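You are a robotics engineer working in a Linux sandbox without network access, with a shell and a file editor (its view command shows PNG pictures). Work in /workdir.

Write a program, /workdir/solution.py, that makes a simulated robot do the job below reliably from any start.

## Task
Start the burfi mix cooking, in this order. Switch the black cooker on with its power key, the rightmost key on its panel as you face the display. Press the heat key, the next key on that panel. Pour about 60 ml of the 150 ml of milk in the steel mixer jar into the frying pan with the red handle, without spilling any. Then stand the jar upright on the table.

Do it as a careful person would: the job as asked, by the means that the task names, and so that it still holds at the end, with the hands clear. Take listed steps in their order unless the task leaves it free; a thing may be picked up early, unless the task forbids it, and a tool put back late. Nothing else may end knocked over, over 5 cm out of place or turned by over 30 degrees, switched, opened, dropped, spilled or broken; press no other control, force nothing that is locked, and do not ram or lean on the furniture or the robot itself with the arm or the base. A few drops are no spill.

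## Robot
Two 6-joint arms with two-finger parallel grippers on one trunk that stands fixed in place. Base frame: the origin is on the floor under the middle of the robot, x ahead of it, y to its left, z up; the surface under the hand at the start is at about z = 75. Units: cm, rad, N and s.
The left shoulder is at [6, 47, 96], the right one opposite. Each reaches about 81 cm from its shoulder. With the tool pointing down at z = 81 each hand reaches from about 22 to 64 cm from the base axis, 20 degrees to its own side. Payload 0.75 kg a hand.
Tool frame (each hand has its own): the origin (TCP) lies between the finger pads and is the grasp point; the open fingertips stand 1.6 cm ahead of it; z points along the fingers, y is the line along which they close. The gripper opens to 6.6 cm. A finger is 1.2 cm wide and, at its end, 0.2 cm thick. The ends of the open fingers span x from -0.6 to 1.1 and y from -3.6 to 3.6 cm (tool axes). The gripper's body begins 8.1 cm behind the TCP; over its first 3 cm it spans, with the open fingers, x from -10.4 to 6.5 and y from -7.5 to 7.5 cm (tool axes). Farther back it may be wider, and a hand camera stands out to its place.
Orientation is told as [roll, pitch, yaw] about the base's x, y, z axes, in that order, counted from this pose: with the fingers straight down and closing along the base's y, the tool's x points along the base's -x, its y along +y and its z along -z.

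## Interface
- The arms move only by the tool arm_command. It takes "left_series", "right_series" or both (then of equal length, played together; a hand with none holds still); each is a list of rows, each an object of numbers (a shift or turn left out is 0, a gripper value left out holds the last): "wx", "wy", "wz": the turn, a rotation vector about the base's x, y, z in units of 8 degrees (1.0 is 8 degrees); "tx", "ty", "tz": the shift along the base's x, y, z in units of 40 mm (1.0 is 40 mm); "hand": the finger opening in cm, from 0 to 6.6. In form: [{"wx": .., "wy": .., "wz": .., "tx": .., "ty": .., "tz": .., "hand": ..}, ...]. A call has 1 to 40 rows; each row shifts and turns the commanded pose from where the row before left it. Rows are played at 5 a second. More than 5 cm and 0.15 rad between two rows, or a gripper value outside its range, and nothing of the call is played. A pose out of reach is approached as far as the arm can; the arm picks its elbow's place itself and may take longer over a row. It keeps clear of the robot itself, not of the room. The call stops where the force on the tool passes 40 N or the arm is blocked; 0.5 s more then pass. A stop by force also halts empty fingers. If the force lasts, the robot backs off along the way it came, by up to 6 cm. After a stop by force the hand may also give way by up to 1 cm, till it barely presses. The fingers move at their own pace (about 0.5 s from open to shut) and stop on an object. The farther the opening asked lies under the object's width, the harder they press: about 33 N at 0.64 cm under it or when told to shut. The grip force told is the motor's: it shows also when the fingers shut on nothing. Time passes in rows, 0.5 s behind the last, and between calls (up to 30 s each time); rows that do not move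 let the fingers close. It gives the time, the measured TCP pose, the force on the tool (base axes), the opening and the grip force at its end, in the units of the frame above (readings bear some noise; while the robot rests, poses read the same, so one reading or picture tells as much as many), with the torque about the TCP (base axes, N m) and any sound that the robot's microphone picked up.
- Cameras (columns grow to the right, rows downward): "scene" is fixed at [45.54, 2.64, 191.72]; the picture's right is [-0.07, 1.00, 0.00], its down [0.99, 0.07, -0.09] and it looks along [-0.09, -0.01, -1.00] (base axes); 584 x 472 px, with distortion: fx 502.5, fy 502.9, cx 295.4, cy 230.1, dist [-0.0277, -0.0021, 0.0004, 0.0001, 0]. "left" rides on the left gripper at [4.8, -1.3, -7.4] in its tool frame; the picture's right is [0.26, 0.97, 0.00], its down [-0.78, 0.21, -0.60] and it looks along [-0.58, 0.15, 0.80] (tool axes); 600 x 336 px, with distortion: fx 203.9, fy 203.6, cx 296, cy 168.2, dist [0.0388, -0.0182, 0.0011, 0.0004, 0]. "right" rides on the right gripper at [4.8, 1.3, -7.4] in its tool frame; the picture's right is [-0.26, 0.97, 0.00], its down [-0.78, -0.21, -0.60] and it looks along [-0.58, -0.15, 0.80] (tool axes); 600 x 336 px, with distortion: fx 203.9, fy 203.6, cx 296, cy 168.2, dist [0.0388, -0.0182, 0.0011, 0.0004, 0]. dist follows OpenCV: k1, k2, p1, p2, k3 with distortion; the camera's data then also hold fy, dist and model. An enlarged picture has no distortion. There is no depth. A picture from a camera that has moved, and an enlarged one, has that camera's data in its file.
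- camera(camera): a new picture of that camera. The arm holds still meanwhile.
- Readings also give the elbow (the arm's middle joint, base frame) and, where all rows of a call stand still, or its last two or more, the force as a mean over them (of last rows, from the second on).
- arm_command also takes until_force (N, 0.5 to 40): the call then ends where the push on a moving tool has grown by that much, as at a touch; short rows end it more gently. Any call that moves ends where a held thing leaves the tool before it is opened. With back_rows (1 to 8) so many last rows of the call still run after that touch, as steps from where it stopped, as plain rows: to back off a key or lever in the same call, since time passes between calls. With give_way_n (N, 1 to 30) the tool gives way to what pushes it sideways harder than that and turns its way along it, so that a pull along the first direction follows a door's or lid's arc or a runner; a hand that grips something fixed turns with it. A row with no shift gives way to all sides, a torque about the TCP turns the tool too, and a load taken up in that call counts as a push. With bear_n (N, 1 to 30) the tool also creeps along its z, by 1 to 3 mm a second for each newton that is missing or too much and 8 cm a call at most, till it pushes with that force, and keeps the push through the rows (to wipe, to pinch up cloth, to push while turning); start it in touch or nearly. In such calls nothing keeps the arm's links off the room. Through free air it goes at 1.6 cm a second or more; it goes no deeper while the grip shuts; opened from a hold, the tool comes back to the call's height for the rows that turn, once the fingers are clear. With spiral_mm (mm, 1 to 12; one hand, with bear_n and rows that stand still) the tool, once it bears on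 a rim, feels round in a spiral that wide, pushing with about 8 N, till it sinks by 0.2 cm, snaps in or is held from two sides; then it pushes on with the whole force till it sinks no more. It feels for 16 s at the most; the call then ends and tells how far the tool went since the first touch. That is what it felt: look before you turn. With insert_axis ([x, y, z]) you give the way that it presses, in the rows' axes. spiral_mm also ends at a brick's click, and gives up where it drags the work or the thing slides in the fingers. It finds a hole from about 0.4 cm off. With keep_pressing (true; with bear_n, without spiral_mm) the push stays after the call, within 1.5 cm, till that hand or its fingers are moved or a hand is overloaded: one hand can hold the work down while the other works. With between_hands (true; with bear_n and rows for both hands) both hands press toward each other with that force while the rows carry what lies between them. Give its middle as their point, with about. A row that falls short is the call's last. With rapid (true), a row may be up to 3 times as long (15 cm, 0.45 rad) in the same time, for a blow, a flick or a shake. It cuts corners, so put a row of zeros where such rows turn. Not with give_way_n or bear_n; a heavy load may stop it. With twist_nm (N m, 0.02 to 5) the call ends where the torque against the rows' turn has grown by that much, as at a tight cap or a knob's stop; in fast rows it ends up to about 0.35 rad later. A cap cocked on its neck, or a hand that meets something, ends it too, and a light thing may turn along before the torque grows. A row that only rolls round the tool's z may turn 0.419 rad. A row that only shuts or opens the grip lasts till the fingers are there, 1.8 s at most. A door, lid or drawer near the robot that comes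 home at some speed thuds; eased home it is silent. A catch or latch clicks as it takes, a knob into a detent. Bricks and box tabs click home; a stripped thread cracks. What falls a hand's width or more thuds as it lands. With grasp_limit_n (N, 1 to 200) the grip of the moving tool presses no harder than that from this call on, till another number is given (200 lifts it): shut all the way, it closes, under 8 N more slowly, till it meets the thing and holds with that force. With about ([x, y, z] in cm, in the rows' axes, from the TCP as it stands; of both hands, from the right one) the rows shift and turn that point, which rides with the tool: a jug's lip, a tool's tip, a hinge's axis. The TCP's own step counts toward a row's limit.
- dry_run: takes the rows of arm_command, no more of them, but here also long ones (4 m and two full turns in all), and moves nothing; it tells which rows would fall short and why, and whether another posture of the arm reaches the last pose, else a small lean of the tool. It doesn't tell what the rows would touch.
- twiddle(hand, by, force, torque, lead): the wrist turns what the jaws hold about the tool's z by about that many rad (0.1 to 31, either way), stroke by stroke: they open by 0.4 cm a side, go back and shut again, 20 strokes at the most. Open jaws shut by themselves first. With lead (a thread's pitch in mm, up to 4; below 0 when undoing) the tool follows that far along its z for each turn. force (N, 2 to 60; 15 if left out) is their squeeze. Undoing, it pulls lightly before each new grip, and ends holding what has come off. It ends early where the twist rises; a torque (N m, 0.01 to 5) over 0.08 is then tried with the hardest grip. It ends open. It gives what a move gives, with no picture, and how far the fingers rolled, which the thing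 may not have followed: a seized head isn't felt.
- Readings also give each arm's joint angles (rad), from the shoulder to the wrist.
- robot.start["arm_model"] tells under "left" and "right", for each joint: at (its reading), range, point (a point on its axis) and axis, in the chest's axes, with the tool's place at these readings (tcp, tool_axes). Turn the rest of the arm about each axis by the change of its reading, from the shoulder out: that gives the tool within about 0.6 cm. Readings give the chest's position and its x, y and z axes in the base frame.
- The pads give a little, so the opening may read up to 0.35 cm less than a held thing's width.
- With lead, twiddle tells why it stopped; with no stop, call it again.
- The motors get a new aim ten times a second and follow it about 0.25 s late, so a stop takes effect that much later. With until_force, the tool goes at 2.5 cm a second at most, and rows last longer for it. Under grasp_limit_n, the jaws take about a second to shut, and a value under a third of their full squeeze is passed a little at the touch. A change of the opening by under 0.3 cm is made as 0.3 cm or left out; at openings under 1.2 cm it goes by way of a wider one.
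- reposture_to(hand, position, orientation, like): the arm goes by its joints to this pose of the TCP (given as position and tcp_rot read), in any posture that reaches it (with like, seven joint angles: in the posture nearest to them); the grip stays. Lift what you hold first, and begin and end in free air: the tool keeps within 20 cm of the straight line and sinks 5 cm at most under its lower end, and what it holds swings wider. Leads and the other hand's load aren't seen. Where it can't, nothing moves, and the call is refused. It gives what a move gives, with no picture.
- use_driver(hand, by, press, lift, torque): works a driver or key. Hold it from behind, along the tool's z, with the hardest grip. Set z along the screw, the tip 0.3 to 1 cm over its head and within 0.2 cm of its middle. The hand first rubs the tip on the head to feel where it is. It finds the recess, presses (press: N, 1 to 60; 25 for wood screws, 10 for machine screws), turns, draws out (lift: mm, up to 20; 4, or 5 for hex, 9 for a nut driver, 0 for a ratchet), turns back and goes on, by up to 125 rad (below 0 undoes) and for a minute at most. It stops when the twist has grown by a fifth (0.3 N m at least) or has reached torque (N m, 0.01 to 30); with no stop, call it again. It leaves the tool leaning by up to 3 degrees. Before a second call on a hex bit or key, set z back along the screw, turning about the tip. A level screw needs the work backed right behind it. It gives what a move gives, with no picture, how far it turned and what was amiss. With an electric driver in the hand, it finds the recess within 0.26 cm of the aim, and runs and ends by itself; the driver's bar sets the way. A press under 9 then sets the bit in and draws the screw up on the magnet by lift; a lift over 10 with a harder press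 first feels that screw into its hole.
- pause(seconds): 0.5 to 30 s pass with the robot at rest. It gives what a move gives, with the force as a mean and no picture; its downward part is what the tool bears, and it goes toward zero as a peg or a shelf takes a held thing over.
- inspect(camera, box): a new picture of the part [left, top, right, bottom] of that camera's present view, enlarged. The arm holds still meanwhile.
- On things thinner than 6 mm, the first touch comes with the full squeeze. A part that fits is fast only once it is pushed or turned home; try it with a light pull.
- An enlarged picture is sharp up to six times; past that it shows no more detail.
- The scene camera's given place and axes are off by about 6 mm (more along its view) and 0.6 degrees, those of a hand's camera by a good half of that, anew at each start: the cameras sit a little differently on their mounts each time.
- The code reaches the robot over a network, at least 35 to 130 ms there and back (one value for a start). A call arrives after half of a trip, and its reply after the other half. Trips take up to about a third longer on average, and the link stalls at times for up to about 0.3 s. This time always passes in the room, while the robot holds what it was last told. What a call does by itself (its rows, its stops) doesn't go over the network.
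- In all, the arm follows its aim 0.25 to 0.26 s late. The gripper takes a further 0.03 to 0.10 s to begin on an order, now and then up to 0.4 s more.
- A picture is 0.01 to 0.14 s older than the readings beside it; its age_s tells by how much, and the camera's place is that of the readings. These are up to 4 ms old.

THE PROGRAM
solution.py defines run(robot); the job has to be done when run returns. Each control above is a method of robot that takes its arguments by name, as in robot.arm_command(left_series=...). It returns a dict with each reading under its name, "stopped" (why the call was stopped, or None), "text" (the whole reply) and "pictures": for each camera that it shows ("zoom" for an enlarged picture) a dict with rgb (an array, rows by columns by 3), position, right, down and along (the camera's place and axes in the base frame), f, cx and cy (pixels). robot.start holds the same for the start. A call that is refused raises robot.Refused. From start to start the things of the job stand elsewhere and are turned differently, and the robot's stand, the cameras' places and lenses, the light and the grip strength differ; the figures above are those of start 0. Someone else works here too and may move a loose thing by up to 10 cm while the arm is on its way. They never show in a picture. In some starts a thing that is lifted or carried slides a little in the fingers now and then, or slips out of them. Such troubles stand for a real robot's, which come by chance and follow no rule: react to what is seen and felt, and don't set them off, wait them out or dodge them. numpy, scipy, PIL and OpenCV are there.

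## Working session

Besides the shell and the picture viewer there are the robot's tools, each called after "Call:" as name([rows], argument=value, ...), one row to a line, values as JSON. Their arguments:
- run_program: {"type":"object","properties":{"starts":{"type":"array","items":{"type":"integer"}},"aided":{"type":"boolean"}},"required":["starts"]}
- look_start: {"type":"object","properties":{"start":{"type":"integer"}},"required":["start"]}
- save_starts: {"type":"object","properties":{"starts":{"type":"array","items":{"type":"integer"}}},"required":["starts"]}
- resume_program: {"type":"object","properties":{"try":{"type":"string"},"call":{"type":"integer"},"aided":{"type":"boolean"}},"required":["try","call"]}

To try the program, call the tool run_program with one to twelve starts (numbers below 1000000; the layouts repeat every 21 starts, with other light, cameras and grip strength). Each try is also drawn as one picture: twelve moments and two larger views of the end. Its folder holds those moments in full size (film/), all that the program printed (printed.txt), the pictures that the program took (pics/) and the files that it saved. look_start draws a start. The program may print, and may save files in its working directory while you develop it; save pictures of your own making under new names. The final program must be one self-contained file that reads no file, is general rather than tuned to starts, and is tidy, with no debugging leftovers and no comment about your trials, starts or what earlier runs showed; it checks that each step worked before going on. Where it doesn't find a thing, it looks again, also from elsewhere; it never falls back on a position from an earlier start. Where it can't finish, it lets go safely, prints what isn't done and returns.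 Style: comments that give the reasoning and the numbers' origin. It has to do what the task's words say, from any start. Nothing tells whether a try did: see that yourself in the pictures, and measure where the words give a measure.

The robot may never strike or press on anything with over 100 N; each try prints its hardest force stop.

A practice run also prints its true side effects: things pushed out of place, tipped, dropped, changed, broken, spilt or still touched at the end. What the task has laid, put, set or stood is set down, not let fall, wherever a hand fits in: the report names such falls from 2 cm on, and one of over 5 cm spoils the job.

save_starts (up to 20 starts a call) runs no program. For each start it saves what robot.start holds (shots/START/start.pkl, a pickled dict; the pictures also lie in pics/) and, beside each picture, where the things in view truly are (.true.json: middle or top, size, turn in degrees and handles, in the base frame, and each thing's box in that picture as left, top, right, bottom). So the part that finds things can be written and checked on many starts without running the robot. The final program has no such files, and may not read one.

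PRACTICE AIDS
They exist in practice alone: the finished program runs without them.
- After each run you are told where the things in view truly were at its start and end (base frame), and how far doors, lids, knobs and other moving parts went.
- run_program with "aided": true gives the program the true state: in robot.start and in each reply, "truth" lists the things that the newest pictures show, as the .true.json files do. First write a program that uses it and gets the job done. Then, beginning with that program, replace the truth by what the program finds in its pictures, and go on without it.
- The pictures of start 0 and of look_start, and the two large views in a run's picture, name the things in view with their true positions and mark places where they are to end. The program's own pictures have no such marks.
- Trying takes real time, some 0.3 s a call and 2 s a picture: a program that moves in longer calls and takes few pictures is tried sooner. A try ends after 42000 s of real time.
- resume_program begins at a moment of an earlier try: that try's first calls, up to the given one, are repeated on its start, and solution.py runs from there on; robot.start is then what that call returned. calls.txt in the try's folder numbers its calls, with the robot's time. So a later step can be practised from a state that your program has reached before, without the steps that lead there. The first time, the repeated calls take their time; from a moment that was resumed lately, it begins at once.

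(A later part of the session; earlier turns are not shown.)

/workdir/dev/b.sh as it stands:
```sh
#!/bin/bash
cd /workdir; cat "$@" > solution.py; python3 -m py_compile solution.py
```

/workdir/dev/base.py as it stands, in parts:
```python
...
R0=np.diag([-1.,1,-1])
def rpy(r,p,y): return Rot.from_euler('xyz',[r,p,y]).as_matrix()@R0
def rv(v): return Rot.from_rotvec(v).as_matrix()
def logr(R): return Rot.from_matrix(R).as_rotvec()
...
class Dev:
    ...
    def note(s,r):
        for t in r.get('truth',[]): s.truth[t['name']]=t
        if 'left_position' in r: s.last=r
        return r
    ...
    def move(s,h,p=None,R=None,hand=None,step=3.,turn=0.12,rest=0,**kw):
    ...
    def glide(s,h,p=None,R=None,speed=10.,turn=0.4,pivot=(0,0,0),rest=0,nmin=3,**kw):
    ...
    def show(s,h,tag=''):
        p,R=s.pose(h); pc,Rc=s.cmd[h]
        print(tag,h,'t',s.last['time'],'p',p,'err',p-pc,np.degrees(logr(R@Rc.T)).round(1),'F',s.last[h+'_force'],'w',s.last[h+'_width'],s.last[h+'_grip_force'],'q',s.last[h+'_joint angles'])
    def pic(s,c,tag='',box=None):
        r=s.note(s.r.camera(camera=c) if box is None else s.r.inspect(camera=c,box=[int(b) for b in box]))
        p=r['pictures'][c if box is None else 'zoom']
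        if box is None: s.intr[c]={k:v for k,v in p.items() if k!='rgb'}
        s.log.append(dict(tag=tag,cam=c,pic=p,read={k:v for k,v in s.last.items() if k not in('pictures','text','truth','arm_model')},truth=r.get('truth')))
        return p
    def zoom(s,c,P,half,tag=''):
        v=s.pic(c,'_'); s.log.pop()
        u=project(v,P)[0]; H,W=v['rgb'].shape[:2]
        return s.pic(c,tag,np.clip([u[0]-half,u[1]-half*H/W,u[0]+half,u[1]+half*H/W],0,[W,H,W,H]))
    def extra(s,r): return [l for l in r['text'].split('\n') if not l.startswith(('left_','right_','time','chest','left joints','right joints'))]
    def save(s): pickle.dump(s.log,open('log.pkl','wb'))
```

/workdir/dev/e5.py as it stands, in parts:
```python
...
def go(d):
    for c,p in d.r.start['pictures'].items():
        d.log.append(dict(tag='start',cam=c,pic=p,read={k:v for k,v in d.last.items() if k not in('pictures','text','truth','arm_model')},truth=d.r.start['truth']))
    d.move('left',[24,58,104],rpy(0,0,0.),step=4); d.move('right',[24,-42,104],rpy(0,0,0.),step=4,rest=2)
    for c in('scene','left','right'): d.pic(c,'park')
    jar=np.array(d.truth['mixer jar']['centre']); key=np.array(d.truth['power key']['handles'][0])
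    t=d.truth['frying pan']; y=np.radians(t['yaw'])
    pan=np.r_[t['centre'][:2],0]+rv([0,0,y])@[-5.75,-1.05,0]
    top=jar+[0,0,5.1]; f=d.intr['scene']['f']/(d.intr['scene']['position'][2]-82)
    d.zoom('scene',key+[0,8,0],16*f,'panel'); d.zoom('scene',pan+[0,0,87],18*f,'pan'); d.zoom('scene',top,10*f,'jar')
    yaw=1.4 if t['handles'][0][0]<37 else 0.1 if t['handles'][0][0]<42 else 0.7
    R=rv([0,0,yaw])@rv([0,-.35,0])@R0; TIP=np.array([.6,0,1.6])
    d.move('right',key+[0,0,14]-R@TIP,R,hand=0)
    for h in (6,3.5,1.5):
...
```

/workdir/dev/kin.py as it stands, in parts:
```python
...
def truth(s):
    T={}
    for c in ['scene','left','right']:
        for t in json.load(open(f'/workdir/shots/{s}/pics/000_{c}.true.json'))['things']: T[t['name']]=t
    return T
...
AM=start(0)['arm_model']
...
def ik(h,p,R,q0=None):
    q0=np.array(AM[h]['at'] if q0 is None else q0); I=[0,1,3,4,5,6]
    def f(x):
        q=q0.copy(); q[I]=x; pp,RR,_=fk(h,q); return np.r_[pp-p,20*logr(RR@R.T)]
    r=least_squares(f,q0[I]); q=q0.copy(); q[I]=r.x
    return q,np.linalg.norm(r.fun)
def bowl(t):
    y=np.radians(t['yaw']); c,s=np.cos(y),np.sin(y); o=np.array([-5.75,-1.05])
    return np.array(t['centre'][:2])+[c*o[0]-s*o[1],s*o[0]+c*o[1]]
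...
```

```bash
cd /workdir/dev
cat > t3.py <<'EOF'
from kin import *
m=AM['left']; print(np.array(m['range']).T); print(np.array(m['point'])); print(np.array(m['axis']),m['tcp'])
P=np.array(m['point']); print([np.linalg.norm(P[i]-P[i-1]).round(1) for i in range(1,7)])
b=np.radians(25); u=np.array([-np.sin(b),-np.cos(b),0]); C=np.array([0,-4.9,-1.5]); LIP=C+4.9*u; FOOT=C+4.4*u+[0,0,10.2]
SH=np.array([6,47,96.])
for s in (0,9,2,13):
  T=truth(s); c=bowl(T['frying pan']); az=np.arctan2(*(SH[:2]-c)[::-1])
  for dm in (0,15,30):
    mm=az+np.radians(dm); ax=np.array([-np.sin(mm),np.cos(mm),0]); e=np.array([np.cos(mm),np.sin(mm),0])
    Ru=rpy(0,0,0); w=Ru@u; Ru=rv([0,0,mm-np.arctan2(w[1],w[0])])@Ru
    q=[.9,.4,0,1.1,0,1.3,-1.5]
    print('start',s,'D',np.linalg.norm(c-SH[:2]).round(),'dm',dm)
    for th in (35,43,50,60):
        R=rv(np.radians(th)*ax)@Ru; foot=np.r_[c,85.5]-4.5*e
        p=foot-R@FOOT; W=p-20*R[:,2]-SH; h=np.linalg.norm(W[:2]); hm=np.sqrt(58.5**2-W[2]**2)
        if h>hm: p[:2]-=W[:2]/h*(h-hm)
        q,err=ik('left',p,R,q)
        print('  ',th,'lip',(p+R@LIP-[*c,0]).round(1),np.linalg.norm((p+R@LIP)[:2]-c).round(1),'foot',np.linalg.norm((p+R@FOOT)[:2]-c).round(1),q.round(2),round(err,2))
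EOF
python3 t3.py
```

```text
[[-3.054 -1.815  0.     0.035 -3.054 -1.833 -3.054]
 [ 3.054  1.222  0.     3.107  3.054  2.199  3.054]]
[[ 6.   47.   -4.8 ]
 [ 6.   47.    0.  ]
 [ 6.   47.    0.  ]
 [15.03 30.42 24.06]
 [24.09 13.79 30.51]
 [28.61  5.48 33.74]
 [28.54  5.6  23.27]]
[[ 0.     0.    -1.   ]
 [ 0.878  0.478  0.   ]
 [ 0.     0.     0.   ]
 [ 0.878  0.478  0.   ]
 [-0.453  0.831 -0.323]
 [ 0.878  0.478 -0.001]
 [ 0.007 -0.011  1.   ]] [28.48, 5.71, 13.77]
[np.float64(4.8), np.float64(0.0), np.float64(30.6), np.float64(20.0), np.float64(10.0), np.float64(10.5)]
start 0 D 70.0 dm 0
   35 lip [-6.7  8.9 93.6] 11.2 foot 4.9 [ 0.94  0.8   0.    0.72 -0.02  1.01 -1.97] 0.0
   43 lip [-4.7  6.3 92.6] 7.9 foot 0.6 [ 0.94  0.83  0.    0.72 -0.03  0.84 -1.96] 0.0
   50 lip [-3.   3.9 91.7] 5.0 foot 3.2 [ 0.94  0.86  0.    0.72 -0.04  0.69 -1.95] 0.0
   60 lip [-2.8  3.6 90.2] 4.6 foot 4.5 [ 0.94  0.74  0.    1.06 -0.12  0.3  -1.88] 0.0
start 0 D 70.0 dm 15
   35 lip [-7.3  9.3 93.6] 11.8 foot 6.0 [ 0.95  0.8   0.    0.72 -0.21  1.04 -1.65] 0.0
   43 lip [-5.6  6.6 92.6] 8.7 foot 2.2 [ 0.97  0.83  0.    0.72 -0.29  0.89 -1.58] 0.0
   50 lip [-4.3  4.2 91.7] 6.0 foot 2.3 [ 0.99  0.86  0.    0.72 -0.39  0.76 -1.49] 0.0
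   60 lip [-3.7  2.7 90.2] 4.6 foot 4.5 [ 1.01  0.8   0.    0.94 -0.73  0.49 -1.15] 0.0
start 0 D 70.0 dm 30
   35 lip [-8.   9.8 93.6] 12.7 foot 7.8 [ 0.97  0.8   0.    0.72 -0.36  1.12 -1.35] 0.0
   43 lip [-6.7  7.3 92.6] 9.9 foot 4.6 [ 1.    0.83  0.    0.72 -0.49  1.   -1.25] 0.0
   50 lip [-5.6  5.1 91.7] 7.6 foot 2.8 [ 1.03  0.86  0.    0.72 -0.63  0.91 -1.13] 0.0
   60 lip [-4.5  2.1 90.2] 4.9 foot 4.2 [ 1.07  0.92  0.    0.72 -0.88  0.8  -0.91] 0.0
start 9 D 49.0 dm 0
   35 lip [-1.3  1.2 93.6] 1.8 foot 4.5 [ 0.81  0.34  0.    1.51 -0.04  0.68 -1.94] 0.0
   43 lip [-2.   1.9 92.6] 2.8 foot 4.5 [ 0.81  0.24  0.    1.72 -0.08  0.44 -1.89] 0.0
   50 lip [-2.6  2.5 91.7] 3.6 foot 4.5 [ 0.82  0.17  0.    1.89 -0.2   0.22 -1.78] 0.0
   60 lip [-3.3  3.2 90.2] 4.6 foot 4.5 [ 0.82  0.11  0.    2.1   0.47 -0.12 -2.45] 0.0
start 9 D 49.0 dm 15
   35 lip [-1.5  0.8 93.6] 1.8 foot 4.5 [ 0.83  0.37  0.    1.47 -0.28  0.74 -1.52] 0.0
   43 lip [-2.5  1.4 92.6] 2.8 foot 4.5 [ 0.86  0.27  0.    1.68 -0.5   0.54 -1.3 ] 0.0
   50 lip [-3.2  1.7 91.7] 3.6 foot 4.5 [ 0.89  0.2   0.    1.84 -0.86  0.4  -0.93] 0.0
   60 lip [-4.   2.2 90.2] 4.6 foot 4.5 [ 0.94  0.15  0.    2.04 -1.69  0.38 -0.08] 0.0
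start 9 D 49.0 dm 30
   35 lip [-1.7  0.4 93.6] 1.8 foot 4.5 [ 0.85  0.4   0.    1.42 -0.45  0.86 -1.18] 0.0
   43 lip [-2.7  0.7 92.6] 2.8 foot 4.5 [ 0.9   0.31  0.    1.6  -0.7   0.72 -0.93] 0.0
   50 lip [-3.5  0.9 91.7] 3.6 foot 4.5 [ 0.95  0.26  0.    1.75 -0.98  0.65 -0.63] 0.0
   60 lip [-4.5  1.1 90.2] 4.6 foot 4.5 [ 1.02  0.23  0.    1.92 -1.43  0.67 -0.15] 0.0
start 2 D 56.0 dm 0
   35 lip [-1.3  1.2 93.6] 1.8 foot 4.5 [ 0.76  0.61  0.    1.07 -0.03  0.85 -1.95] 0.0
   43 lip [-2.1  1.9 92.6] 2.8 foot 4.5 [ 0.76  0.47  0.    1.35 -0.06  0.57 -1.93] 0.0
   50 lip [-2.7  2.4 91.7] 3.6 foot 4.5 [ 0.77  0.38  0.    1.56 -0.11  0.33 -1.87] 0.0
   60 lip [-3.4  3.  90.2] 4.6 foot 4.5 [ 0.77  0.31  0.    1.8   1.35 -0.05 -3.33] 0.0
start 2 D 56.0 dm 15
   35 lip [-1.6  0.8 93.6] 1.8 foot 4.5 [ 0.78  0.64  0.    1.01 -0.23  0.92 -1.6 ] 0.0
   43 lip [-2.5  1.2 92.6] 2.8 foot 4.5 [ 0.81  0.5   0.    1.3  -0.39  0.66 -1.43] 0.0
   50 lip [-3.3  1.6 91.7] 3.6 foot 4.5 [ 0.83  0.42  0.    1.5  -0.66  0.47 -1.16] 0.0
   60 lip [-4.1  2.  90.2] 4.6 foot 4.5 [ 0.87  0.35  0.    1.73 -1.43  0.36 -0.37] 0.0
start 2 D 56.0 dm 30
   35 lip [-1.7  0.3 93.6] 1.8 foot 4.5 [ 0.8   0.69  0.    0.93 -0.39  1.04 -1.29] 0.0
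   43 lip [-2.8  0.6 92.6] 2.8 foot 4.5 [ 0.84  0.56  0.    1.2  -0.59  0.83 -1.08] 0.0
   50 lip [-3.6  0.7 91.7] 3.6 foot 4.5 [ 0.88  0.49  0.    1.39 -0.84  0.71 -0.82] 0.0
   60 lip [-4.5  0.9 90.2] 4.6 foot 4.5 [ 0.94  0.43  0.    1.6  -1.3   0.66 -0.35] 0.0
start 13 D 64.0 dm 0
   35 lip [-4.   3.4 93.6] 5.2 foot 1.1 [ 0.71  0.8   0.    0.72 -0.02  1.01 -1.97] 0.0
   43 lip [-2.2  1.8 92.6] 2.8 foot 4.5 [ 0.71  0.77  0.    0.82 -0.04  0.79 -1.95] 0.0
   50 lip [-2.8  2.3 91.7] 3.6 foot 4.5 [ 0.72  0.64  0.    1.13 -0.07  0.5  -1.93] 0.0
   60 lip [-3.6  2.9 90.2] 4.6 foot 4.5 [ 0.72  0.53  0.    1.44 -0.29  0.14 -1.7 ] 0.0
start 13 D 64.0 dm 15
   35 lip [-4.7  3.5 93.6] 5.9 foot 1.4 [ 0.73  0.8   0.    0.72 -0.21  1.04 -1.64] 0.0
   43 lip [-2.6  1.2 92.6] 2.9 foot 4.5 [ 0.75  0.83  0.    0.72 -0.3   0.89 -1.57] 0.0
   50 lip [-3.3  1.5 91.7] 3.6 foot 4.5 [ 0.77  0.68  0.    1.05 -0.48  0.62 -1.38] 0.0
   60 lip [-4.2  1.8 90.2] 4.6 foot 4.5 [ 0.8   0.57  0.    1.36 -1.05  0.39 -0.79] 0.0
start 13 D 64.0 dm 30
   35 lip [-5.6  3.8 93.6] 6.8 foot 2.9 [ 0.74  0.8   0.    0.72 -0.36  1.12 -1.34] 0.0
   43 lip [-3.9  1.5 92.6] 4.2 foot 3.4 [ 0.78  0.83  0.    0.72 -0.5   1.01 -1.24] 0.0
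   50 lip [-3.6  0.5 91.7] 3.6 foot 4.5 [ 0.82  0.78  0.    0.88 -0.68  0.86 -1.06] 0.0
   60 lip [-4.5  0.7 90.2] 4.6 foot 4.5 [ 0.86  0.66  0.    1.19 -1.09  0.69 -0.62] 0.0
```

```bash
cd /workdir/dev; python3 - <<'EOF'
from kin import *
print({s:truth(s)['frying pan']['centre'][:2]+[round(float(np.linalg.norm(bowl(truth(s)['frying pan'])-[6,47])))] for s in range(21)})
print({s:truth(s)['mixer jar']['centre'][:2] for s in range(21)})
EOF
cat > e6.py <<'EOF'
def run(robot):
    d=Dev(robot)
    try: go(d)
    except SystemExit: pass
    d.save()
BOX=[0,0,330,230]; SH=np.array([6,47,96.])
B=np.radians(25); U=np.array([-np.sin(B),-np.cos(B),0]); RIM=np.array([0,-4.9,-1.5]); LIP=RIM+4.9*U; FOOT=RIM+4.4*U+[0,0,10.2]
def play(d,h,poses,rest=0):
    rows=[]; pp,RR=d.cmd[h]
    for p,R in poses:
        rows.append(dict(zip(('tx','ty','tz','wx','wy','wz'),map(float,np.r_[(p-pp)/4,logr(R@RR.T)/np.radians(8)])))); pp,RR=p,R
    r=d.note(d.r.arm_command(**{h+'_series':rows+[{'tx':0.}]*rest})); d.cmd[h]=(pp,RR)
    if r['stopped'] or 'out of reach' in r['text']: print('TROUBLE',d.extra(r)); raise SystemExit
    return r
def ease(n): return .5-.5*np.cos(np.pi*np.arange(1,n+1)/n)
def reach(p,R,lim=58.8):
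    W=p-20*R[:,2]-SH; h=np.linalg.norm(W[:2]); hm=np.sqrt(lim**2-W[2]**2)
    return p-np.r_[W[:2]/h*max(0,h-hm),0]
def go(d):
    t=d.truth['frying pan']; y=np.radians(t['yaw']); jar=np.array(d.truth['mixer jar']['centre'])
    rate,peak,hold,where=min(PLAN.items(),key=lambda kv:np.linalg.norm(np.array(kv[0])-np.r_[t['centre'][:2],jar[:2]]))[1]
    print('PLAN',rate,peak,hold,where)
    pan=(np.r_[t['centre'][:2],0]+rv([0,0,y])@[-5.75,-1.05,0])[:2]
    if where=='pan': d.move('right',[pan[0]-9,pan[1]-22,98],rv([0.6,0,0])@rpy(0,0,1.3))
    else: d.move('right',[24,-42,104],rpy(0,0,0.),step=4)
    top=jar+[0,0,5.1]
    d.move('left',top+[-7,0,12],rpy(0,0,0),rest=2); d.zoom('left',top,110,'jar 1')
    j=np.array(d.truth['mixer jar']['centre'])
    if np.linalg.norm(j-jar)>.5: print('jar moved',j); top=j+[0,0,5.1]
    d.move('left',top+[0,4.9,3],rpy(0,0,0),rest=2)
    j=np.array(d.truth['mixer jar']['centre'])
    if np.linalg.norm(j+[0,0,5.1]-top)>.5: print('jar moved',j); top=j+[0,0,5.1]; d.move('left',top+[0,4.9,3],rpy(0,0,0),rest=2)
    d.move('left',top+[0,4.9,-2.3],rpy(0,0,0),step=1,rest=2); d.pic('left','down',BOX)
    d.note(d.r.arm_command(left_series=[{'hand':float(w)} for w in np.arange(6.2,1.1,-.3)]+[{'hand':0.}]+[{'tx':0.}]*5))
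    d.show('left','shut'); grasp=d.cmd['left'][0].copy()
    d.glide('left',grasp+[0,0,19],rest=12); d.pic('left','lifted',BOX)
    t=d.truth['frying pan']; y=np.radians(t['yaw']); pan=(np.r_[t['centre'][:2],0]+rv([0,0,y])@[-5.75,-1.05,0])[:2]
    zf=85.8
    if where=='table': pan=np.array([54.,31]); zf=88
    v=SH[:2]-pan; m=np.arctan2(v[1],v[0])+np.radians(np.interp(np.linalg.norm(v),[58,68],[30,12]))
    e=np.array([np.cos(m),np.sin(m),0]); ax=np.cross([0,0,1],e); w=R0@U; Ru=rv([0,0,m-np.arctan2(w[1],w[0])])@R0
    def pose(th,z,lim=58.5):
        R=rv(np.radians(th)*ax)@Ru
        return reach(np.r_[pan,z]-e*(-1+(th-36)*.29)-R@FOOT,R,lim),R
    def info(tag):
        p,R=d.pose('left'); j=d.truth['mixer jar']; pc,Rc=d.cmd['left']
        print(tag,'t',d.last['time'],'read',np.degrees(np.arccos(-R[2,2])).round(1),'cmd',np.degrees(np.arccos(-Rc[2,2])).round(1),'true',j['tilt'],j.get('foot_top_z'),'lip',(p+R@LIP-[*pan,0]).round(1),'foot',(p+R@FOOT-[*pan,0]).round(1),'err',(p-pc).round(1),'q',d.last['left_joint angles'],'w',d.last['left_width'])
        return np.degrees(np.arccos(-R[2,2]))
    d.glide('left',*pose(22,94),pivot=(0,0,-20),speed=8,turn=.45,rest=0); d.move('left',rest=15); d.pic('left','22',BOX); info('22')
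    play(d,'left',[pose(22+12*s,94-5*s) for s in ease(12)],rest=15); d.pic('left','34 a',BOX); info('34 a')
    p,R=d.pose('left'); dz=(p+R@FOOT)[2]-89
    play(d,'left',[pose(34,89+(zf-dz-89)*s) for s in ease(8)],rest=20); d.pic('left','34 b',BOX); d.pic('left','34 z',[30,10,240,180]); info('34 b')
    z0=zf-dz; off=d.truth['mixer jar']['tilt']-34; th=peak-off
    n=int(round((th-34)/rate*5))
    play(d,'left',[pose(34+(th-34)*s,z0) for s in ease(n)],rest=int(hold*5)); info('peak')
    d.pic('left','peak',BOX)
    if where=='pan': d.zoom('right',np.r_[pan,87],120,'side')
    play(d,'left',[pose(th+(44-th)*s,z0+3.5*min(1,(k+1)/2)) for k,s in enumerate(ease(5))]); info('back')
    d.pic('left','44 a',BOX); d.move('left',rest=7); d.pic('left','44 b',BOX); d.move('left',rest=7); d.pic('left','44 c',BOX); d.pic('left','44 z',[30,10,240,180]); info('44')
    play(d,'left',[pose(44-22*s,z0+3.5+(95-z0-3.5)*s) for s in ease(9)],rest=8); d.pic('left','22 after',BOX); info('22 after')
    d.glide('left',grasp+[0,0,18],R0,pivot=(0,0,-20),speed=14,turn=.7)
    d.glide('left',grasp+[0,0,0.6],speed=12); info('down')
    for k in range(6):
        if d.last['left_force'][2]>14: break
        d.move('left',d.cmd['left'][0]-[0,0,0.5]); print(d.pose('left')[0],d.last['left_force'])
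    d.note(d.r.arm_command(left_series=[{'hand':float(w)} for w in np.arange(1.2,4,.6)]))
    d.move('left',top+[0,4.9,5],step=2); d.move('left',top+[-7,0,12],rpy(0,0,0),hand=6.6); d.zoom('left',top,110,'jar after')
    d.zoom('scene',np.r_[pan,85],110,'scene end')
EOF
python3 - <<'EOF'
import sys; sys.path.insert(0,'/workdir/dev')
from kin import *
plan={0:(10,55,0,'pan'),1:(10,55,1.4,'pan'),2:(5,55,0,'pan'),3:(20,55,0,'pan'),4:(20,55,1.4,'pan'),5:(10,52,0,'pan'),9:(10,58,0,'pan'),10:(10,55,0,'pan'),
 6:(10,55,0,'table'),7:(20,55,0,'table'),8:(5,55,0,'table'),11:(10,58,1.4,'table')}
open('/workdir/dev/plan6.py','w').write('PLAN='+repr({tuple(truth(s)['frying pan']['centre'][:2]+truth(s)['mixer jar']['centre'][:2]):v for s,v in plan.items()})+'\n')
for s in (6,7,8,11): print(s,[(n,t['centre'][:2]) for n,t in truth(s).items() if np.linalg.norm(np.array(t['centre'][:2])-[54,31])<22])
EOF
```

```text
{0: [52.8, -3.2, 70], 1: [44.5, -1.3, 56], 2: [52.0, 5.1, 56], 3: [52.8, 0.6, 65], 4: [46.5, -0.7, 57], 5: [51.5, 1.5, 59], 6: [54.1, 0.9, 62], 7: [47.7, -2.1, 60], 8: [54.6, -1.9, 66], 9: [41.1, 7.3, 49], 10: [47.6, 10.6, 60], 11: [53.1, -1.5, 63], 12: [53.4, 10.2, 57], 13: [54.2, 1.5, 64], 14: [56.0, 6.2, 61], 15: [49.7, 8.1, 53], 16: [56.0, 3.1, 62], 17: [42.2, -5.4, 58], 18: [54.6, 2.4, 62], 19: [45.9, -2.5, 64], 20: [59.6, 6.1, 63]}
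{0: [27.9, 24.8], 1: [24.8, 26.7], 2: [30.9, 37.8], 3: [33.3, 27.3], 4: [29.4, 26.2], 5: [24.9, 26.8], 6: [29.4, 28.2], 7: [33.8, 27.4], 8: [41.1, 26.2], 9: [26.5, 38.1], 10: [28.6, 38.3], 11: [27.9, 18.5], 12: [30.5, 38.1], 13: [26.9, 25.6], 14: [26.6, 23.7], 15: [26.0, 36.3], 16: [25.3, 31.5], 17: [33.7, 18.6], 18: [26.1, 22.9], 19: [24.4, 34.9], 20: [32.2, 24.6]}
6 [('white plate', [54.9, 35.5])]
7 [('mixer jar', [33.8, 27.4])]
8 [('mixer jar', [41.1, 26.2])]
11 [('wooden paddle', [38.2, 41.2]), ('white plate', [54.9, 25.5])]
```

```bash
cd /workdir/dev; python3 - <<'EOF'
import sys; sys.path.insert(0,'/workdir/dev')
from kin import *
for s in range(21):
    T=truth(s); print(s,[(n,t['centre'][:2],t.get('size',[0])[0]) for n,t in T.items() if np.linalg.norm(np.array(t['centre'][:2])-[54,33])<21])
plan={0:(10,39,0,'pan'),9:(10,39,0,'pan')}
open('/workdir/dev/plan6.py','w').write('PLAN='+repr({tuple(truth(s)['frying pan']['centre'][:2]+truth(s)['mixer jar']['centre'][:2]):v for s,v in plan.items()})+'\n')
EOF
sed -i 's/n=int(round((th-34)\/rate\*5))/n=max(3,int(round((th-34)\/rate*5)))/; s/pose(th+(44-th)\*s/pose(th+(BACK-th)*s/; s/pose(44-22\*s,/pose(BACK+(22-BACK)*s,/; s/z0=zf-dz; off/BACK=min(44,peak-8); z0=zf-dz; off/' e6.py; ./b.sh dev/base.py dev/plan6.py dev/e6.py
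```

```text
0 []
1 [('white plate', [54.9, 30.5], 21.0), ('wooden paddle', [38.2, 46.2], 18.5)]
2 []
3 [('white plate', [54.9, 30.5], 21.0), ('wooden paddle', [38.2, 46.3], 18.5)]
4 []
5 [('white plate', [54.9, 30.5], 21.0), ('wooden paddle', [38.2, 46.3], 18.5)]
6 [('white plate', [54.9, 35.5], 21.0)]
7 [('mixer jar', [33.8, 27.4], 10.1)]
8 [('mixer jar', [41.1, 26.2], 10.1)]
9 [('white plate', [54.9, 35.5], 21.0)]
10 [('white plate', [54.9, 35.5], 21.0)]
11 [('wooden paddle', [38.2, 41.2], 18.5), ('white plate', [54.9, 25.5], 21.0)]
12 []
13 [('white plate', [54.9, 30.5], 21.0), ('wooden paddle', [38.2, 46.2], 18.5)]
14 []
15 [('white plate', [54.9, 35.5], 21.0)]
16 []
17 []
18 []
19 []
20 [('wooden paddle', [43.2, 46.2], 18.5), ('white plate', [59.9, 30.5], 21.0), ('burfi portion', [51.8, 49.9], 0)]
```

Call:
run_program(starts=[0,9], aided=true)

```text
start 0: the program ran to its end; ended at 51 s after 23 calls; force stops 1, the hardest at 40 N; side effects: mixer jar is still touched; picture: runs/010_start0/film.png
truly, at the start (base frame, cm): power key middle [31.5, -17.5, 81.1], slid to -0.0 (shut 0.0, open 0.0); heat key middle [31.5, -15.2, 81.1], slid to -0.0 (shut 0.0, open 0.0); mixer jar middle [27.9, 24.8, 80.1], turned 78.0 degrees; frying pan middle [52.8, -3.2, 85.4], turned 41.0 degrees; plus key middle [31.5, 5.2, 81.1], slid to -0.0 (shut 0.0, open 0.0); minus key middle [31.5, 7.5, 81.1], slid to -0.0 (shut 0.0, open 0.0); ghee lump middle [46.2, -27.2, 76.3]; checked towel middle [30.5, -34.2, 75.4], its own corners [[36.2, -44.8, 75.1], [35.9, -22.4, 75.1], [24.0, -24.0, 76.3], [24.4, -45.9, 75.7]], 34% lying open; flowered plate middle [48.7, -29.1, 76.0], turned 90.0 degrees; polythene sheet middle [52.3, -26.7, 76.4], its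 own corners [[58.5, -30.9, 77.1], [51.3, -19.4, 77.6], [51.4, -20.7, 77.7], [56.8, -30.8, 79.7]], 44% lying open; induction cooker middle [48.2, -5.0, 78.1], turned 90.0 degrees; steel tumbler middle [30.5, -56.0, 80.0], turned 90.0 degrees; peanut bowl middle [49.0, -50.5, 77.1], turned 90.0 degrees
truly, at the end (base frame, cm): power key middle [31.5, -17.5, 81.1], slid to -0.0 (shut 0.0, open 0.0); heat key middle [31.5, -15.2, 81.1], slid to -0.0 (shut 0.0, open 0.0); mixer jar middle [44.5, -2.2, 92.2], turned -84.0 degrees; frying pan middle [52.8, -3.2, 85.4], turned 41.0 degrees; induction cooker middle [48.2, -5.0, 78.1], turned 90.0 degrees; plus key middle [31.5, 5.2, 81.1], slid to -0.0 (shut 0.0, open 0.0); ghee lump middle [46.2, -27.2, 76.3]; minus key middle [31.5, 7.5, 81.1], slid to -0.0 (shut 0.0, open 0.0); flowered plate middle [48.7, -29.1, 76.0], turned 90.0 degrees; polythene sheet middle [52.3, -26.7, 76.4], its own corners [[58.5, -30.9, 77.1], [51.3, -19.4, 77.6], [51.4, -20.7, 77.7], [56.8, -30.8, 79.7]], 44% lying open; checked towel middle [30.5, -34.2, 75.4], its own corners [[36.2, -44.8, 75.1], [35.9, -22.4, 75.1], [24.0, -24.0, 76.3], [24.4, -45.9, 75.7]], 34% lying open; peanut bowl middle [49.0, -50.5, 77.1], turned 90.0 degrees; steel tumbler middle [30.5, -56.0, 80.0], turned 90.0 degrees; white plate middle [54.9, 25.5, 76.0], turned 90.0 degrees; induction cooker cord middle [69.2, -45.3, 75.6]; jaggery bowl middle [48.0, -63.5, 76.9], turned 90.0 degrees
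truly, parts that move: power key slides from 0 (shut) to 0 (open) mm: -0 at the start, -0 to -0 on the way, -0 at the end; heat key slides from 0 (shut) to 0 (open) mm: -0 at the start, -0 to -0 on the way, -0 at the end; plus key slides from 0 (shut) to 0 (open) mm: -0 at the start, -0 to -0 on the way, -0 at the end; minus key slides from 0 (shut) to 0 (open) mm: -0 at the start, -0 to -0 on the way, -0 at the end; speed knob turns from 0 (shut) to 120 (open) degrees: 0 at the start, 0 to 0 on the way, 0 at the end; grinding rotor turns from 0 (shut) to 360 (open) degrees: -0.3 at the start, -0.3 to -0.3 on the way, -0.3 at the end
PLAN 10 39 0 pan
shut left t 16.2 p [27.82 29.95 83.78] err [-0.08  0.25  0.88] [-1.1 -0.6  0.1] F [-0.9, 1.0, 4.5] w 0.37 32.7 q [0.656, 0.033, 0.0, 2.363, 0.014, 0.728, 0.648]
22 t 34.8 read 18.7 cmd 22.0 true 28 [92.0, 107.8] lip [-14.   15.7 103.3] foot [-11.1  13.3  93.8] err [-0.2  0.3 -0.5] q [0.955, 0.667, 0.0, 0.637, -0.084, 1.522, -1.756] w 0.26
34 a t 40.9 read 30.8 cmd 34.0 true 40 [87.0, 104.0] lip [-9.6 10.2 97.1] foot [-5.3  6.6 88.6] err [-0.2  0.3 -0.5] q [0.969, 0.773, 0.0, 0.649, -0.152, 1.203, -1.71] w 0.26
34 b t 47.2 read 30.8 cmd 34.0 true 40 [84.1, 101.1] lip [-9.1  9.4 94.2] foot [-4.8  5.7 85.7] err [-0.3  0.3 -0.6] q [0.969, 0.817, 0.0, 0.663, -0.154, 1.141, -1.707] w 0.26
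peak t 48.7 read 29.7 cmd 33.0 true 39 [83.7, 100.7] lip [-9.2  9.5 94. ] foot [-5.   6.1 85.4] err [-0.2  0.2 -1. ] q [0.969, 0.831, 0.0, 0.646, -0.152, 1.166, -1.705] w 0.26
TROUBLE ['stops so far: 1, the hardest at 40 N', 'stopped in row 5 (left hand): the force on the tool passed its limit at 40 N (the readings are from after the stop); the commanded pose is now the measured one']

start 9: the program ran to its end; ended at 74 s after 42 calls; force stops 0; side effects: none; picture: runs/010_start9/film.png
truly, at the start (base frame, cm): power key middle [31.4, -7.5, 81.1], slid to -0.0 (shut 0.0, open 0.0); heat key middle [31.4, -5.2, 81.1], slid to -0.0 (shut 0.0, open 0.0); mixer jar middle [26.5, 38.1, 80.1], turned -37.0 degrees; frying pan middle [41.1, 7.3, 85.4], turned -105.0 degrees; minus key middle [31.4, 17.5, 81.1], slid to -0.0 (shut 0.0, open 0.0); induction cooker middle [48.2, 5.0, 78.1], turned 90.0 degrees; ghee lump middle [46.2, -17.2, 76.3]; checked towel middle [30.5, -24.2, 75.4], its own corners [[36.2, -34.8, 75.1], [35.9, -12.4, 75.1], [24.0, -14.0, 76.3], [24.4, -35.9, 75.7]], 34% lying open; flowered plate middle [48.7, -19.1, 76.0], turned 90.0 degrees; polythene sheet middle [52.3, -16.7, 76.4], its own corners [[58.5, -20.9, 77.1], [51.3, -9.4, 77.6], [51.4, -10.7, 77.7], [56.8, -20.8, 79.7]], 44% lying open; wooden paddle middle [38.2, 51.2, 75.5], turned 90.0 degrees; mixer jar lid middle [27.8, 52.5, 76.9], turned 90.0 degrees; white plate middle [54.9, 35.5, 76.0], turned 90.0 degrees
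truly, at the end (base frame, cm): power key middle [31.4, -7.5, 81.1], slid to -0.0 (shut 0.0, open 0.0); heat key middle [31.4, -5.2, 81.1], slid to -0.0 (shut 0.0, open 0.0); mixer jar middle [26.3, 38.6, 80.1], turned -41.0 degrees; frying pan middle [41.1, 7.3, 85.4], turned -105.0 degrees; mixer jar lid middle [27.8, 52.5, 76.9], turned 90.0 degrees; ghee lump middle [46.2, -17.2, 76.3]; checked towel middle [30.5, -24.2, 75.4], its own corners [[36.2, -34.8, 75.1], [35.9, -12.4, 75.1], [24.0, -14.0, 76.3], [24.4, -35.9, 75.7]], 34% lying open; induction cooker middle [48.2, 5.0, 78.1], turned 90.0 degrees; minus key middle [31.4, 17.5, 81.1], slid to -0.0 (shut 0.0, open 0.0); flowered plate middle [48.7, -19.1, 76.0], turned 90.0 degrees; plus key middle [31.4, 15.2, 81.1], slid to -0.0 (shut 0.0, open 0.0); polythene sheet middle [52.3, -16.7, 76.4], its own corners [[58.5, -20.9, 77.1], [51.3, -9.4, 77.6], [51.4, -10.7, 77.7], [56.8, -20.8, 79.7]], 44% lying open; wooden paddle middle [38.2, 51.2, 75.5], turned 90.0 degrees; speed knob middle [28.4, 62.7, 80.0], turned to 0.0 degrees (shut 0.0, open 120.0); burfi portion middle [46.8, 54.9, 77.1]; mixer grinder middle [33.4, 71.3, 81.6], turned -30.0 degrees
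truly, parts that move: power key slides from 0 (shut) to 0 (open) mm: -0 at the start, -0 to -0 on the way, -0 at the end; heat key slides from 0 (shut) to 0 (open) mm: -0 at the start, -0 to -0 on the way, -0 at the end; minus key slides from 0 (shut) to 0 (open) mm: -0 at the start, -0 to -0 on the way, -0 at the end; speed knob turns from 0 (shut) to 120 (open) degrees: 0 at the start, 0 to 0 on the way, 0 at the end; grinding rotor turns from 0 (shut) to 360 (open) degrees: -0.2 at the start, -0.5 to -0.2 on the way, -0.5 at the end; plus key slides from 0 (shut) to 0 (open) mm: -0 at the start, -0 to -0 on the way, -0 at the end
PLAN 10 39 0 pan
shut left t 15.1 p [26.28 43.05 83.39] err [-0.22  0.05  0.49] [-0.4 -0.5  0.5] F [4.6, -2.0, 3.4] w 0.48 32.5 q [0.188, -0.148, 0.0, 2.602, 0.007, 0.677, 0.192]
22 t 33.5 read 19.8 cmd 22.0 true 27 [92.2, 107.6] lip [ -9.3   2.5 102.8] foot [-5.5  1.7 93.4] err [-0.2  0.3 -0.8] q [0.88, 0.291, 0.0, 1.269, -0.22, 1.314, -1.337] w 0.36
34 a t 39.5 read 29.8 cmd 34.0 true 37 [85.7, 102.1] lip [-7.8  2.  95.5] foot [-2.4  0.9 86.9] err [-0.1  0.1 -2.4] q [0.918, 0.272, 0.0, 1.541, -0.414, 0.963, -1.157] w 0.36
34 b t 45.9 read 30.4 cmd 34.0 true 37 [84.9, 101.3] lip [-7.8  2.1 94.5] foot [-2.4  0.9 86. ] err [-0.1  0.2 -2.2] q [0.918, 0.272, 0.0, 1.574, -0.431, 0.925, -1.134] w 0.36
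peak t 47.2 read 32.0 cmd 36.0 true 39 [84.7, 101.1] lip [-7.6  2.  94.1] foot [-1.9  0.9 85.7] err [-0.2  0.1 -2.4] q [0.927, 0.272, 0.0, 1.59, -0.471, 0.904, -1.1] w 0.36
back t 49.0 read 27.7 cmd 31.0 true 35 [88.3, 104.5] lip [-8.4  2.2 98.2] foot [-3.3  1.1 89.4] err [-0.3  0.1 -2.3] q [0.915, 0.257, 0.0, 1.47, -0.356, 1.065, -1.223] w 0.36
44 t 53.5 read 27.7 cmd 31.0 true 35 [88.3, 104.5] lip [-8.4  2.2 98.2] foot [-3.3  1.1 89.4] err [-0.3  0.1 -2.3] q [0.915, 0.257, 0.0, 1.47, -0.356, 1.065, -1.223] w 0.36
22 after t 57.6 read 19.9 cmd 22.0 true 27 [93.3, 108.7] lip [ -9.4   2.3 103.8] foot [-5.6  1.4 94.4] err [-0.3  0.  -0.8] q [0.887, 0.293, 0.0, 1.23, -0.218, 1.346, -1.346] w 0.36
down t 66.5 read 0.9 cmd 0.0 true 6 [74.7, 86.2] lip [-13.2  20.6  85.7] foot [-13.3  21.   75.5] err [-0.2  0.1  0.6] q [0.183, -0.176, 0.0, 2.595, 0.01, 0.71, 0.171] w 0.36
[26.51 43.16 83.72] [2.5, 0.3, 12.5]
[26.55 43.19 83.29] [0.2, 1.3, 21.4]
```

```bash
cd /workdir/dev
cat > t4.py <<'EOF'
from kin import *
SH=np.array([6,47,96.])
def frame(lam,beta,depth=1.5,toff=-.5):
    a=np.array([np.sin(lam),0,-np.cos(lam)]); t=np.array([np.cos(lam),0,np.sin(lam)]); y=np.array([0,1.,0])
    u=-np.cos(beta)*y-np.sin(beta)*t
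    return np.c_[u,np.cross(a,u),a], -4.9*y+depth*a+toff*t
for lam,beta in((30,25),(30,10),(22,25)):
 B,RIM=frame(np.radians(lam),np.radians(beta)); LIP=RIM+B@[4.9,0,0]; FOOT=RIM+B@[4.4,0,-10.2]
 print('=====',lam,beta)
 for s in (0,9,13):
  T=truth(s); c=bowl(T['frying pan']); az=np.arctan2(*(SH[:2]-c)[::-1])
  for dm in (-65,):
    mm=az+np.radians(dm); ax=np.array([-np.sin(mm),np.cos(mm),0]); e=np.array([np.cos(mm),np.sin(mm),0])
    q=[.9,.4,0,1.1,0,1.0,2.9]
    print('start',s,'D',np.linalg.norm(c-SH[:2]).round(),'dm',dm)
    for th,z in ((0,93),(20,93),(35,86),(43,85.7),(50,85.7),(58,85.7)):
        Rj=rv(np.radians(th)*ax)@rv([0,0,mm]); R=rv(-np.radians(6)*ax)@Rj@B.T; foot=np.r_[c,z]-4.*e
        Bh=R.T@Rj; lip=RIM+Bh@[4.9,0,0]; ft=RIM+Bh@[4.4,0,-10.2]
        p=foot-R@ft; W=p-20*R[:,2]-SH; h=np.linalg.norm(W[:2]); hm=np.sqrt(55.5**2-W[2]**2)
        if h>hm: p[:2]-=W[:2]/h*(h-hm)
        q,err=ik('left',p,R,q)
        low=min((p+R@k)[2] for k in([-10.4,-2.5,-8.1],[-3,-7.5,-8.1],[3,-7.5,-8.1],[-10.4,-2.5,-11]))
        print('  ',th,'lip',np.linalg.norm((p+R@lip)[:2]-c).round(1),'foot',np.linalg.norm((p+R@ft)[:2]-c).round(1),q.round(2),round(err,2),'low',low.round(1),(p+R@[-10.4,-7.5,-8.1])[2].round(1))
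EOF
python3 t4.py
```

```text
===== 30 25
start 0 D 70.0 dm -65
   0 lip 13.6 foot 13.4 [ 1.12  0.54  0.    1.02 -0.2   1.13  3.37] 0.0 low 103.8 104.3
   20 lip 10.5 foot 9.2 [1.   0.53 0.   1.02 0.16 0.95 3.24] 0.0 low 103.6 102.5
   35 lip 5.6 foot 4.5 [0.89 0.69 0.   1.02 0.58 0.72 2.96] 0.0 low 95.6 93.4
   43 lip 4.8 foot 3.9 [0.84 0.73 0.   1.02 0.83 0.7  2.78] 0.0 low 94.5 91.8
   50 lip 4.6 foot 3.8 [0.79 0.76 0.   1.02 1.05 0.71 2.63] 0.0 low 93.7 90.5
   58 lip 4.9 foot 4.0 [0.74 0.8  0.   1.04 1.3  0.75 2.46] 0.0 low 92.6 89.0
start 9 D 49.0 dm -65
   0 lip 3.5 foot 4.0 [ 1.07  0.36  0.    1.31 -0.26  1.04  3.51] 0.0 low 103.8 104.3
   20 lip 0.0 foot 4.0 [0.9  0.17 0.   1.58 0.15 0.75 3.27] 0.0 low 103.6 102.5
   35 lip 2.3 foot 4.0 [0.75 0.15 0.   1.9  0.92 0.48 2.55] 0.0 low 95.6 93.4
   43 lip 3.3 foot 4.0 [0.66 0.15 0.   1.97 1.31 0.55 2.19] 0.0 low 94.5 91.8
   50 lip 4.1 foot 4.0 [0.59 0.16 0.   2.03 1.54 0.66 1.98] 0.0 low 93.7 90.5
   58 lip 4.9 foot 4.0 [0.51 0.19 0.   2.08 1.72 0.81 1.82] 0.0 low 92.6 89.0
start 13 D 64.0 dm -65
   0 lip 7.9 foot 7.8 [ 0.91  0.54  0.    1.02 -0.21  1.13  3.4 ] 0.0 low 103.8 104.3
   20 lip 4.6 foot 4.3 [0.78 0.53 0.   1.02 0.15 0.94 3.26] 0.0 low 103.6 102.5
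   35 lip 2.3 foot 4.0 [0.67 0.62 0.   1.15 0.62 0.68 2.91] 0.0 low 95.6 93.4
   43 lip 3.3 foot 4.0 [0.61 0.59 0.   1.27 0.94 0.64 2.64] 0.0 low 94.5 91.8
   50 lip 4.1 foot 4.0 [0.55 0.58 0.   1.35 1.22 0.66 2.41] 0.0 low 93.7 90.5
   58 lip 4.9 foot 4.0 [0.5  0.59 0.   1.42 1.49 0.74 2.2 ] 0.0 low 92.6 89.0
===== 30 10
start 0 D 70.0 dm -65
   0 lip 15.4 foot 15.2 [ 1.15  0.55  0.    1.02 -0.34  1.18  3.68] 0.0 low 103.5 104.0
   20 lip 12.6 foot 11.1 [ 1.03  0.52  0.    1.02 -0.02  0.99  3.6 ] 0.0 low 104.4 103.2
   35 lip 7.4 foot 5.6 [0.93 0.67 0.   1.02 0.34 0.73 3.4 ] 0.0 low 97.2 94.9
   43 lip 6.2 foot 4.5 [0.87 0.7  0.   1.02 0.58 0.69 3.24] 0.0 low 96.5 93.6
   50 lip 5.6 foot 4.0 [0.82 0.73 0.   1.02 0.81 0.67 3.08] 0.0 low 96.0 92.6
   58 lip 5.4 foot 3.8 [0.77 0.77 0.   1.02 1.07 0.68 2.9 ] 0.0 low 94.4 91.3
start 9 D 49.0 dm -65
   0 lip 3.5 foot 4.0 [ 1.1   0.45  0.    1.19 -0.39  1.16  3.81] 0.0 low 103.5 104.0
   20 lip 0.0 foot 4.0 [ 0.95  0.22  0.    1.47 -0.07  0.84  3.68] 0.0 low 104.4 103.2
   35 lip 2.3 foot 4.0 [0.8  0.18 0.   1.81 0.51 0.45 3.2 ] 0.0 low 97.2 94.9
   43 lip 3.3 foot 4.0 [0.71 0.16 0.   1.9  0.97 0.45 2.78] 0.0 low 96.5 93.6
   50 lip 4.1 foot 4.0 [0.64 0.15 0.   1.96 1.3  0.52 2.47] 0.0 low 96.0 92.6
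   58 lip 4.9 foot 4.0 [0.55 0.17 0.   2.03 1.57 0.65 2.23] 0.0 low 94.4 91.3
start 13 D 64.0 dm -65
   0 lip 9.7 foot 9.5 [ 0.94  0.55  0.    1.02 -0.35  1.19  3.71] 0.0 low 103.5 104.0
   20 lip 6.8 foot 5.7 [ 0.81  0.52  0.    1.02 -0.03  0.99  3.61] 0.0 low 104.4 103.2
   35 lip 2.3 foot 3.9 [0.7  0.67 0.   1.02 0.34 0.73 3.4 ] 0.0 low 97.2 94.9
   43 lip 3.3 foot 4.0 [0.64 0.62 0.   1.15 0.63 0.64 3.18] 0.0 low 96.5 93.6
   50 lip 4.1 foot 4.0 [0.59 0.6  0.   1.25 0.92 0.61 2.94] 0.0 low 96.0 92.6
   58 lip 4.9 foot 4.0 [0.53 0.59 0.   1.34 1.24 0.64 2.67] 0.0 low 94.4 91.3
===== 22 25
start 0 D 70.0 dm -65
   0 lip 16.6 foot 16.4 [ 1.11  0.52  0.    1.02 -0.16  1.29  3.35] 0.0 low 105.6 106.1
   20 lip 13.6 foot 12.1 [0.99 0.5  0.   1.02 0.18 1.11 3.23] 0.0 low 105.4 104.3
   35 lip 8.1 foot 6.4 [0.88 0.66 0.   1.02 0.54 0.89 2.99] 0.0 low 97.3 95.1
   43 lip 6.9 foot 5.2 [0.83 0.7  0.   1.02 0.75 0.86 2.85] 0.0 low 96.1 93.3
   50 lip 6.3 foot 4.5 [0.78 0.73 0.   1.02 0.94 0.86 2.72] 0.0 low 95.1 91.9
   58 lip 5.9 foot 4.0 [0.73 0.78 0.   1.02 1.16 0.89 2.57] 0.0 low 93.8 90.2
start 9 D 49.0 dm -65
   0 lip 3.5 foot 4.0 [ 1.06  0.45  0.    1.13 -0.19  1.26  3.45] 0.0 low 105.6 106.1
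   20 lip 0.0 foot 4.0 [0.89 0.24 0.   1.43 0.17 0.97 3.25] 0.0 low 105.4 104.3
   35 lip 2.3 foot 4.0 [0.73 0.2  0.   1.78 0.72 0.66 2.74] 0.0 low 97.3 95.1
   43 lip 3.3 foot 4.0 [0.64 0.19 0.   1.86 1.03 0.69 2.45] 0.0 low 96.1 93.3
   50 lip 4.1 foot 4.0 [0.57 0.19 0.   1.92 1.26 0.76 2.24] 0.0 low 95.1 91.9
   58 lip 4.9 foot 4.0 [0.49 0.22 0.   1.98 1.46 0.87 2.04] 0.0 low 93.8 90.2
start 13 D 64.0 dm -65
   0 lip 10.9 foot 10.7 [ 0.9   0.52  0.    1.02 -0.17  1.29  3.37] 0.0 low 105.6 106.1
   20 lip 7.7 foot 6.6 [0.77 0.5  0.   1.02 0.17 1.11 3.24] 0.0 low 105.4 104.3
   35 lip 2.8 foot 3.7 [0.65 0.66 0.   1.02 0.54 0.89 2.99] 0.0 low 97.3 95.1
   43 lip 3.3 foot 4.0 [0.59 0.66 0.   1.09 0.78 0.85 2.81] 0.0 low 96.1 93.3
   50 lip 4.1 foot 4.0 [0.54 0.64 0.   1.19 1.   0.83 2.63] 0.0 low 95.1 91.9
   58 lip 4.9 foot 4.0 [0.48 0.64 0.   1.28 1.25 0.87 2.42] 0.0 low 93.8 90.2
```

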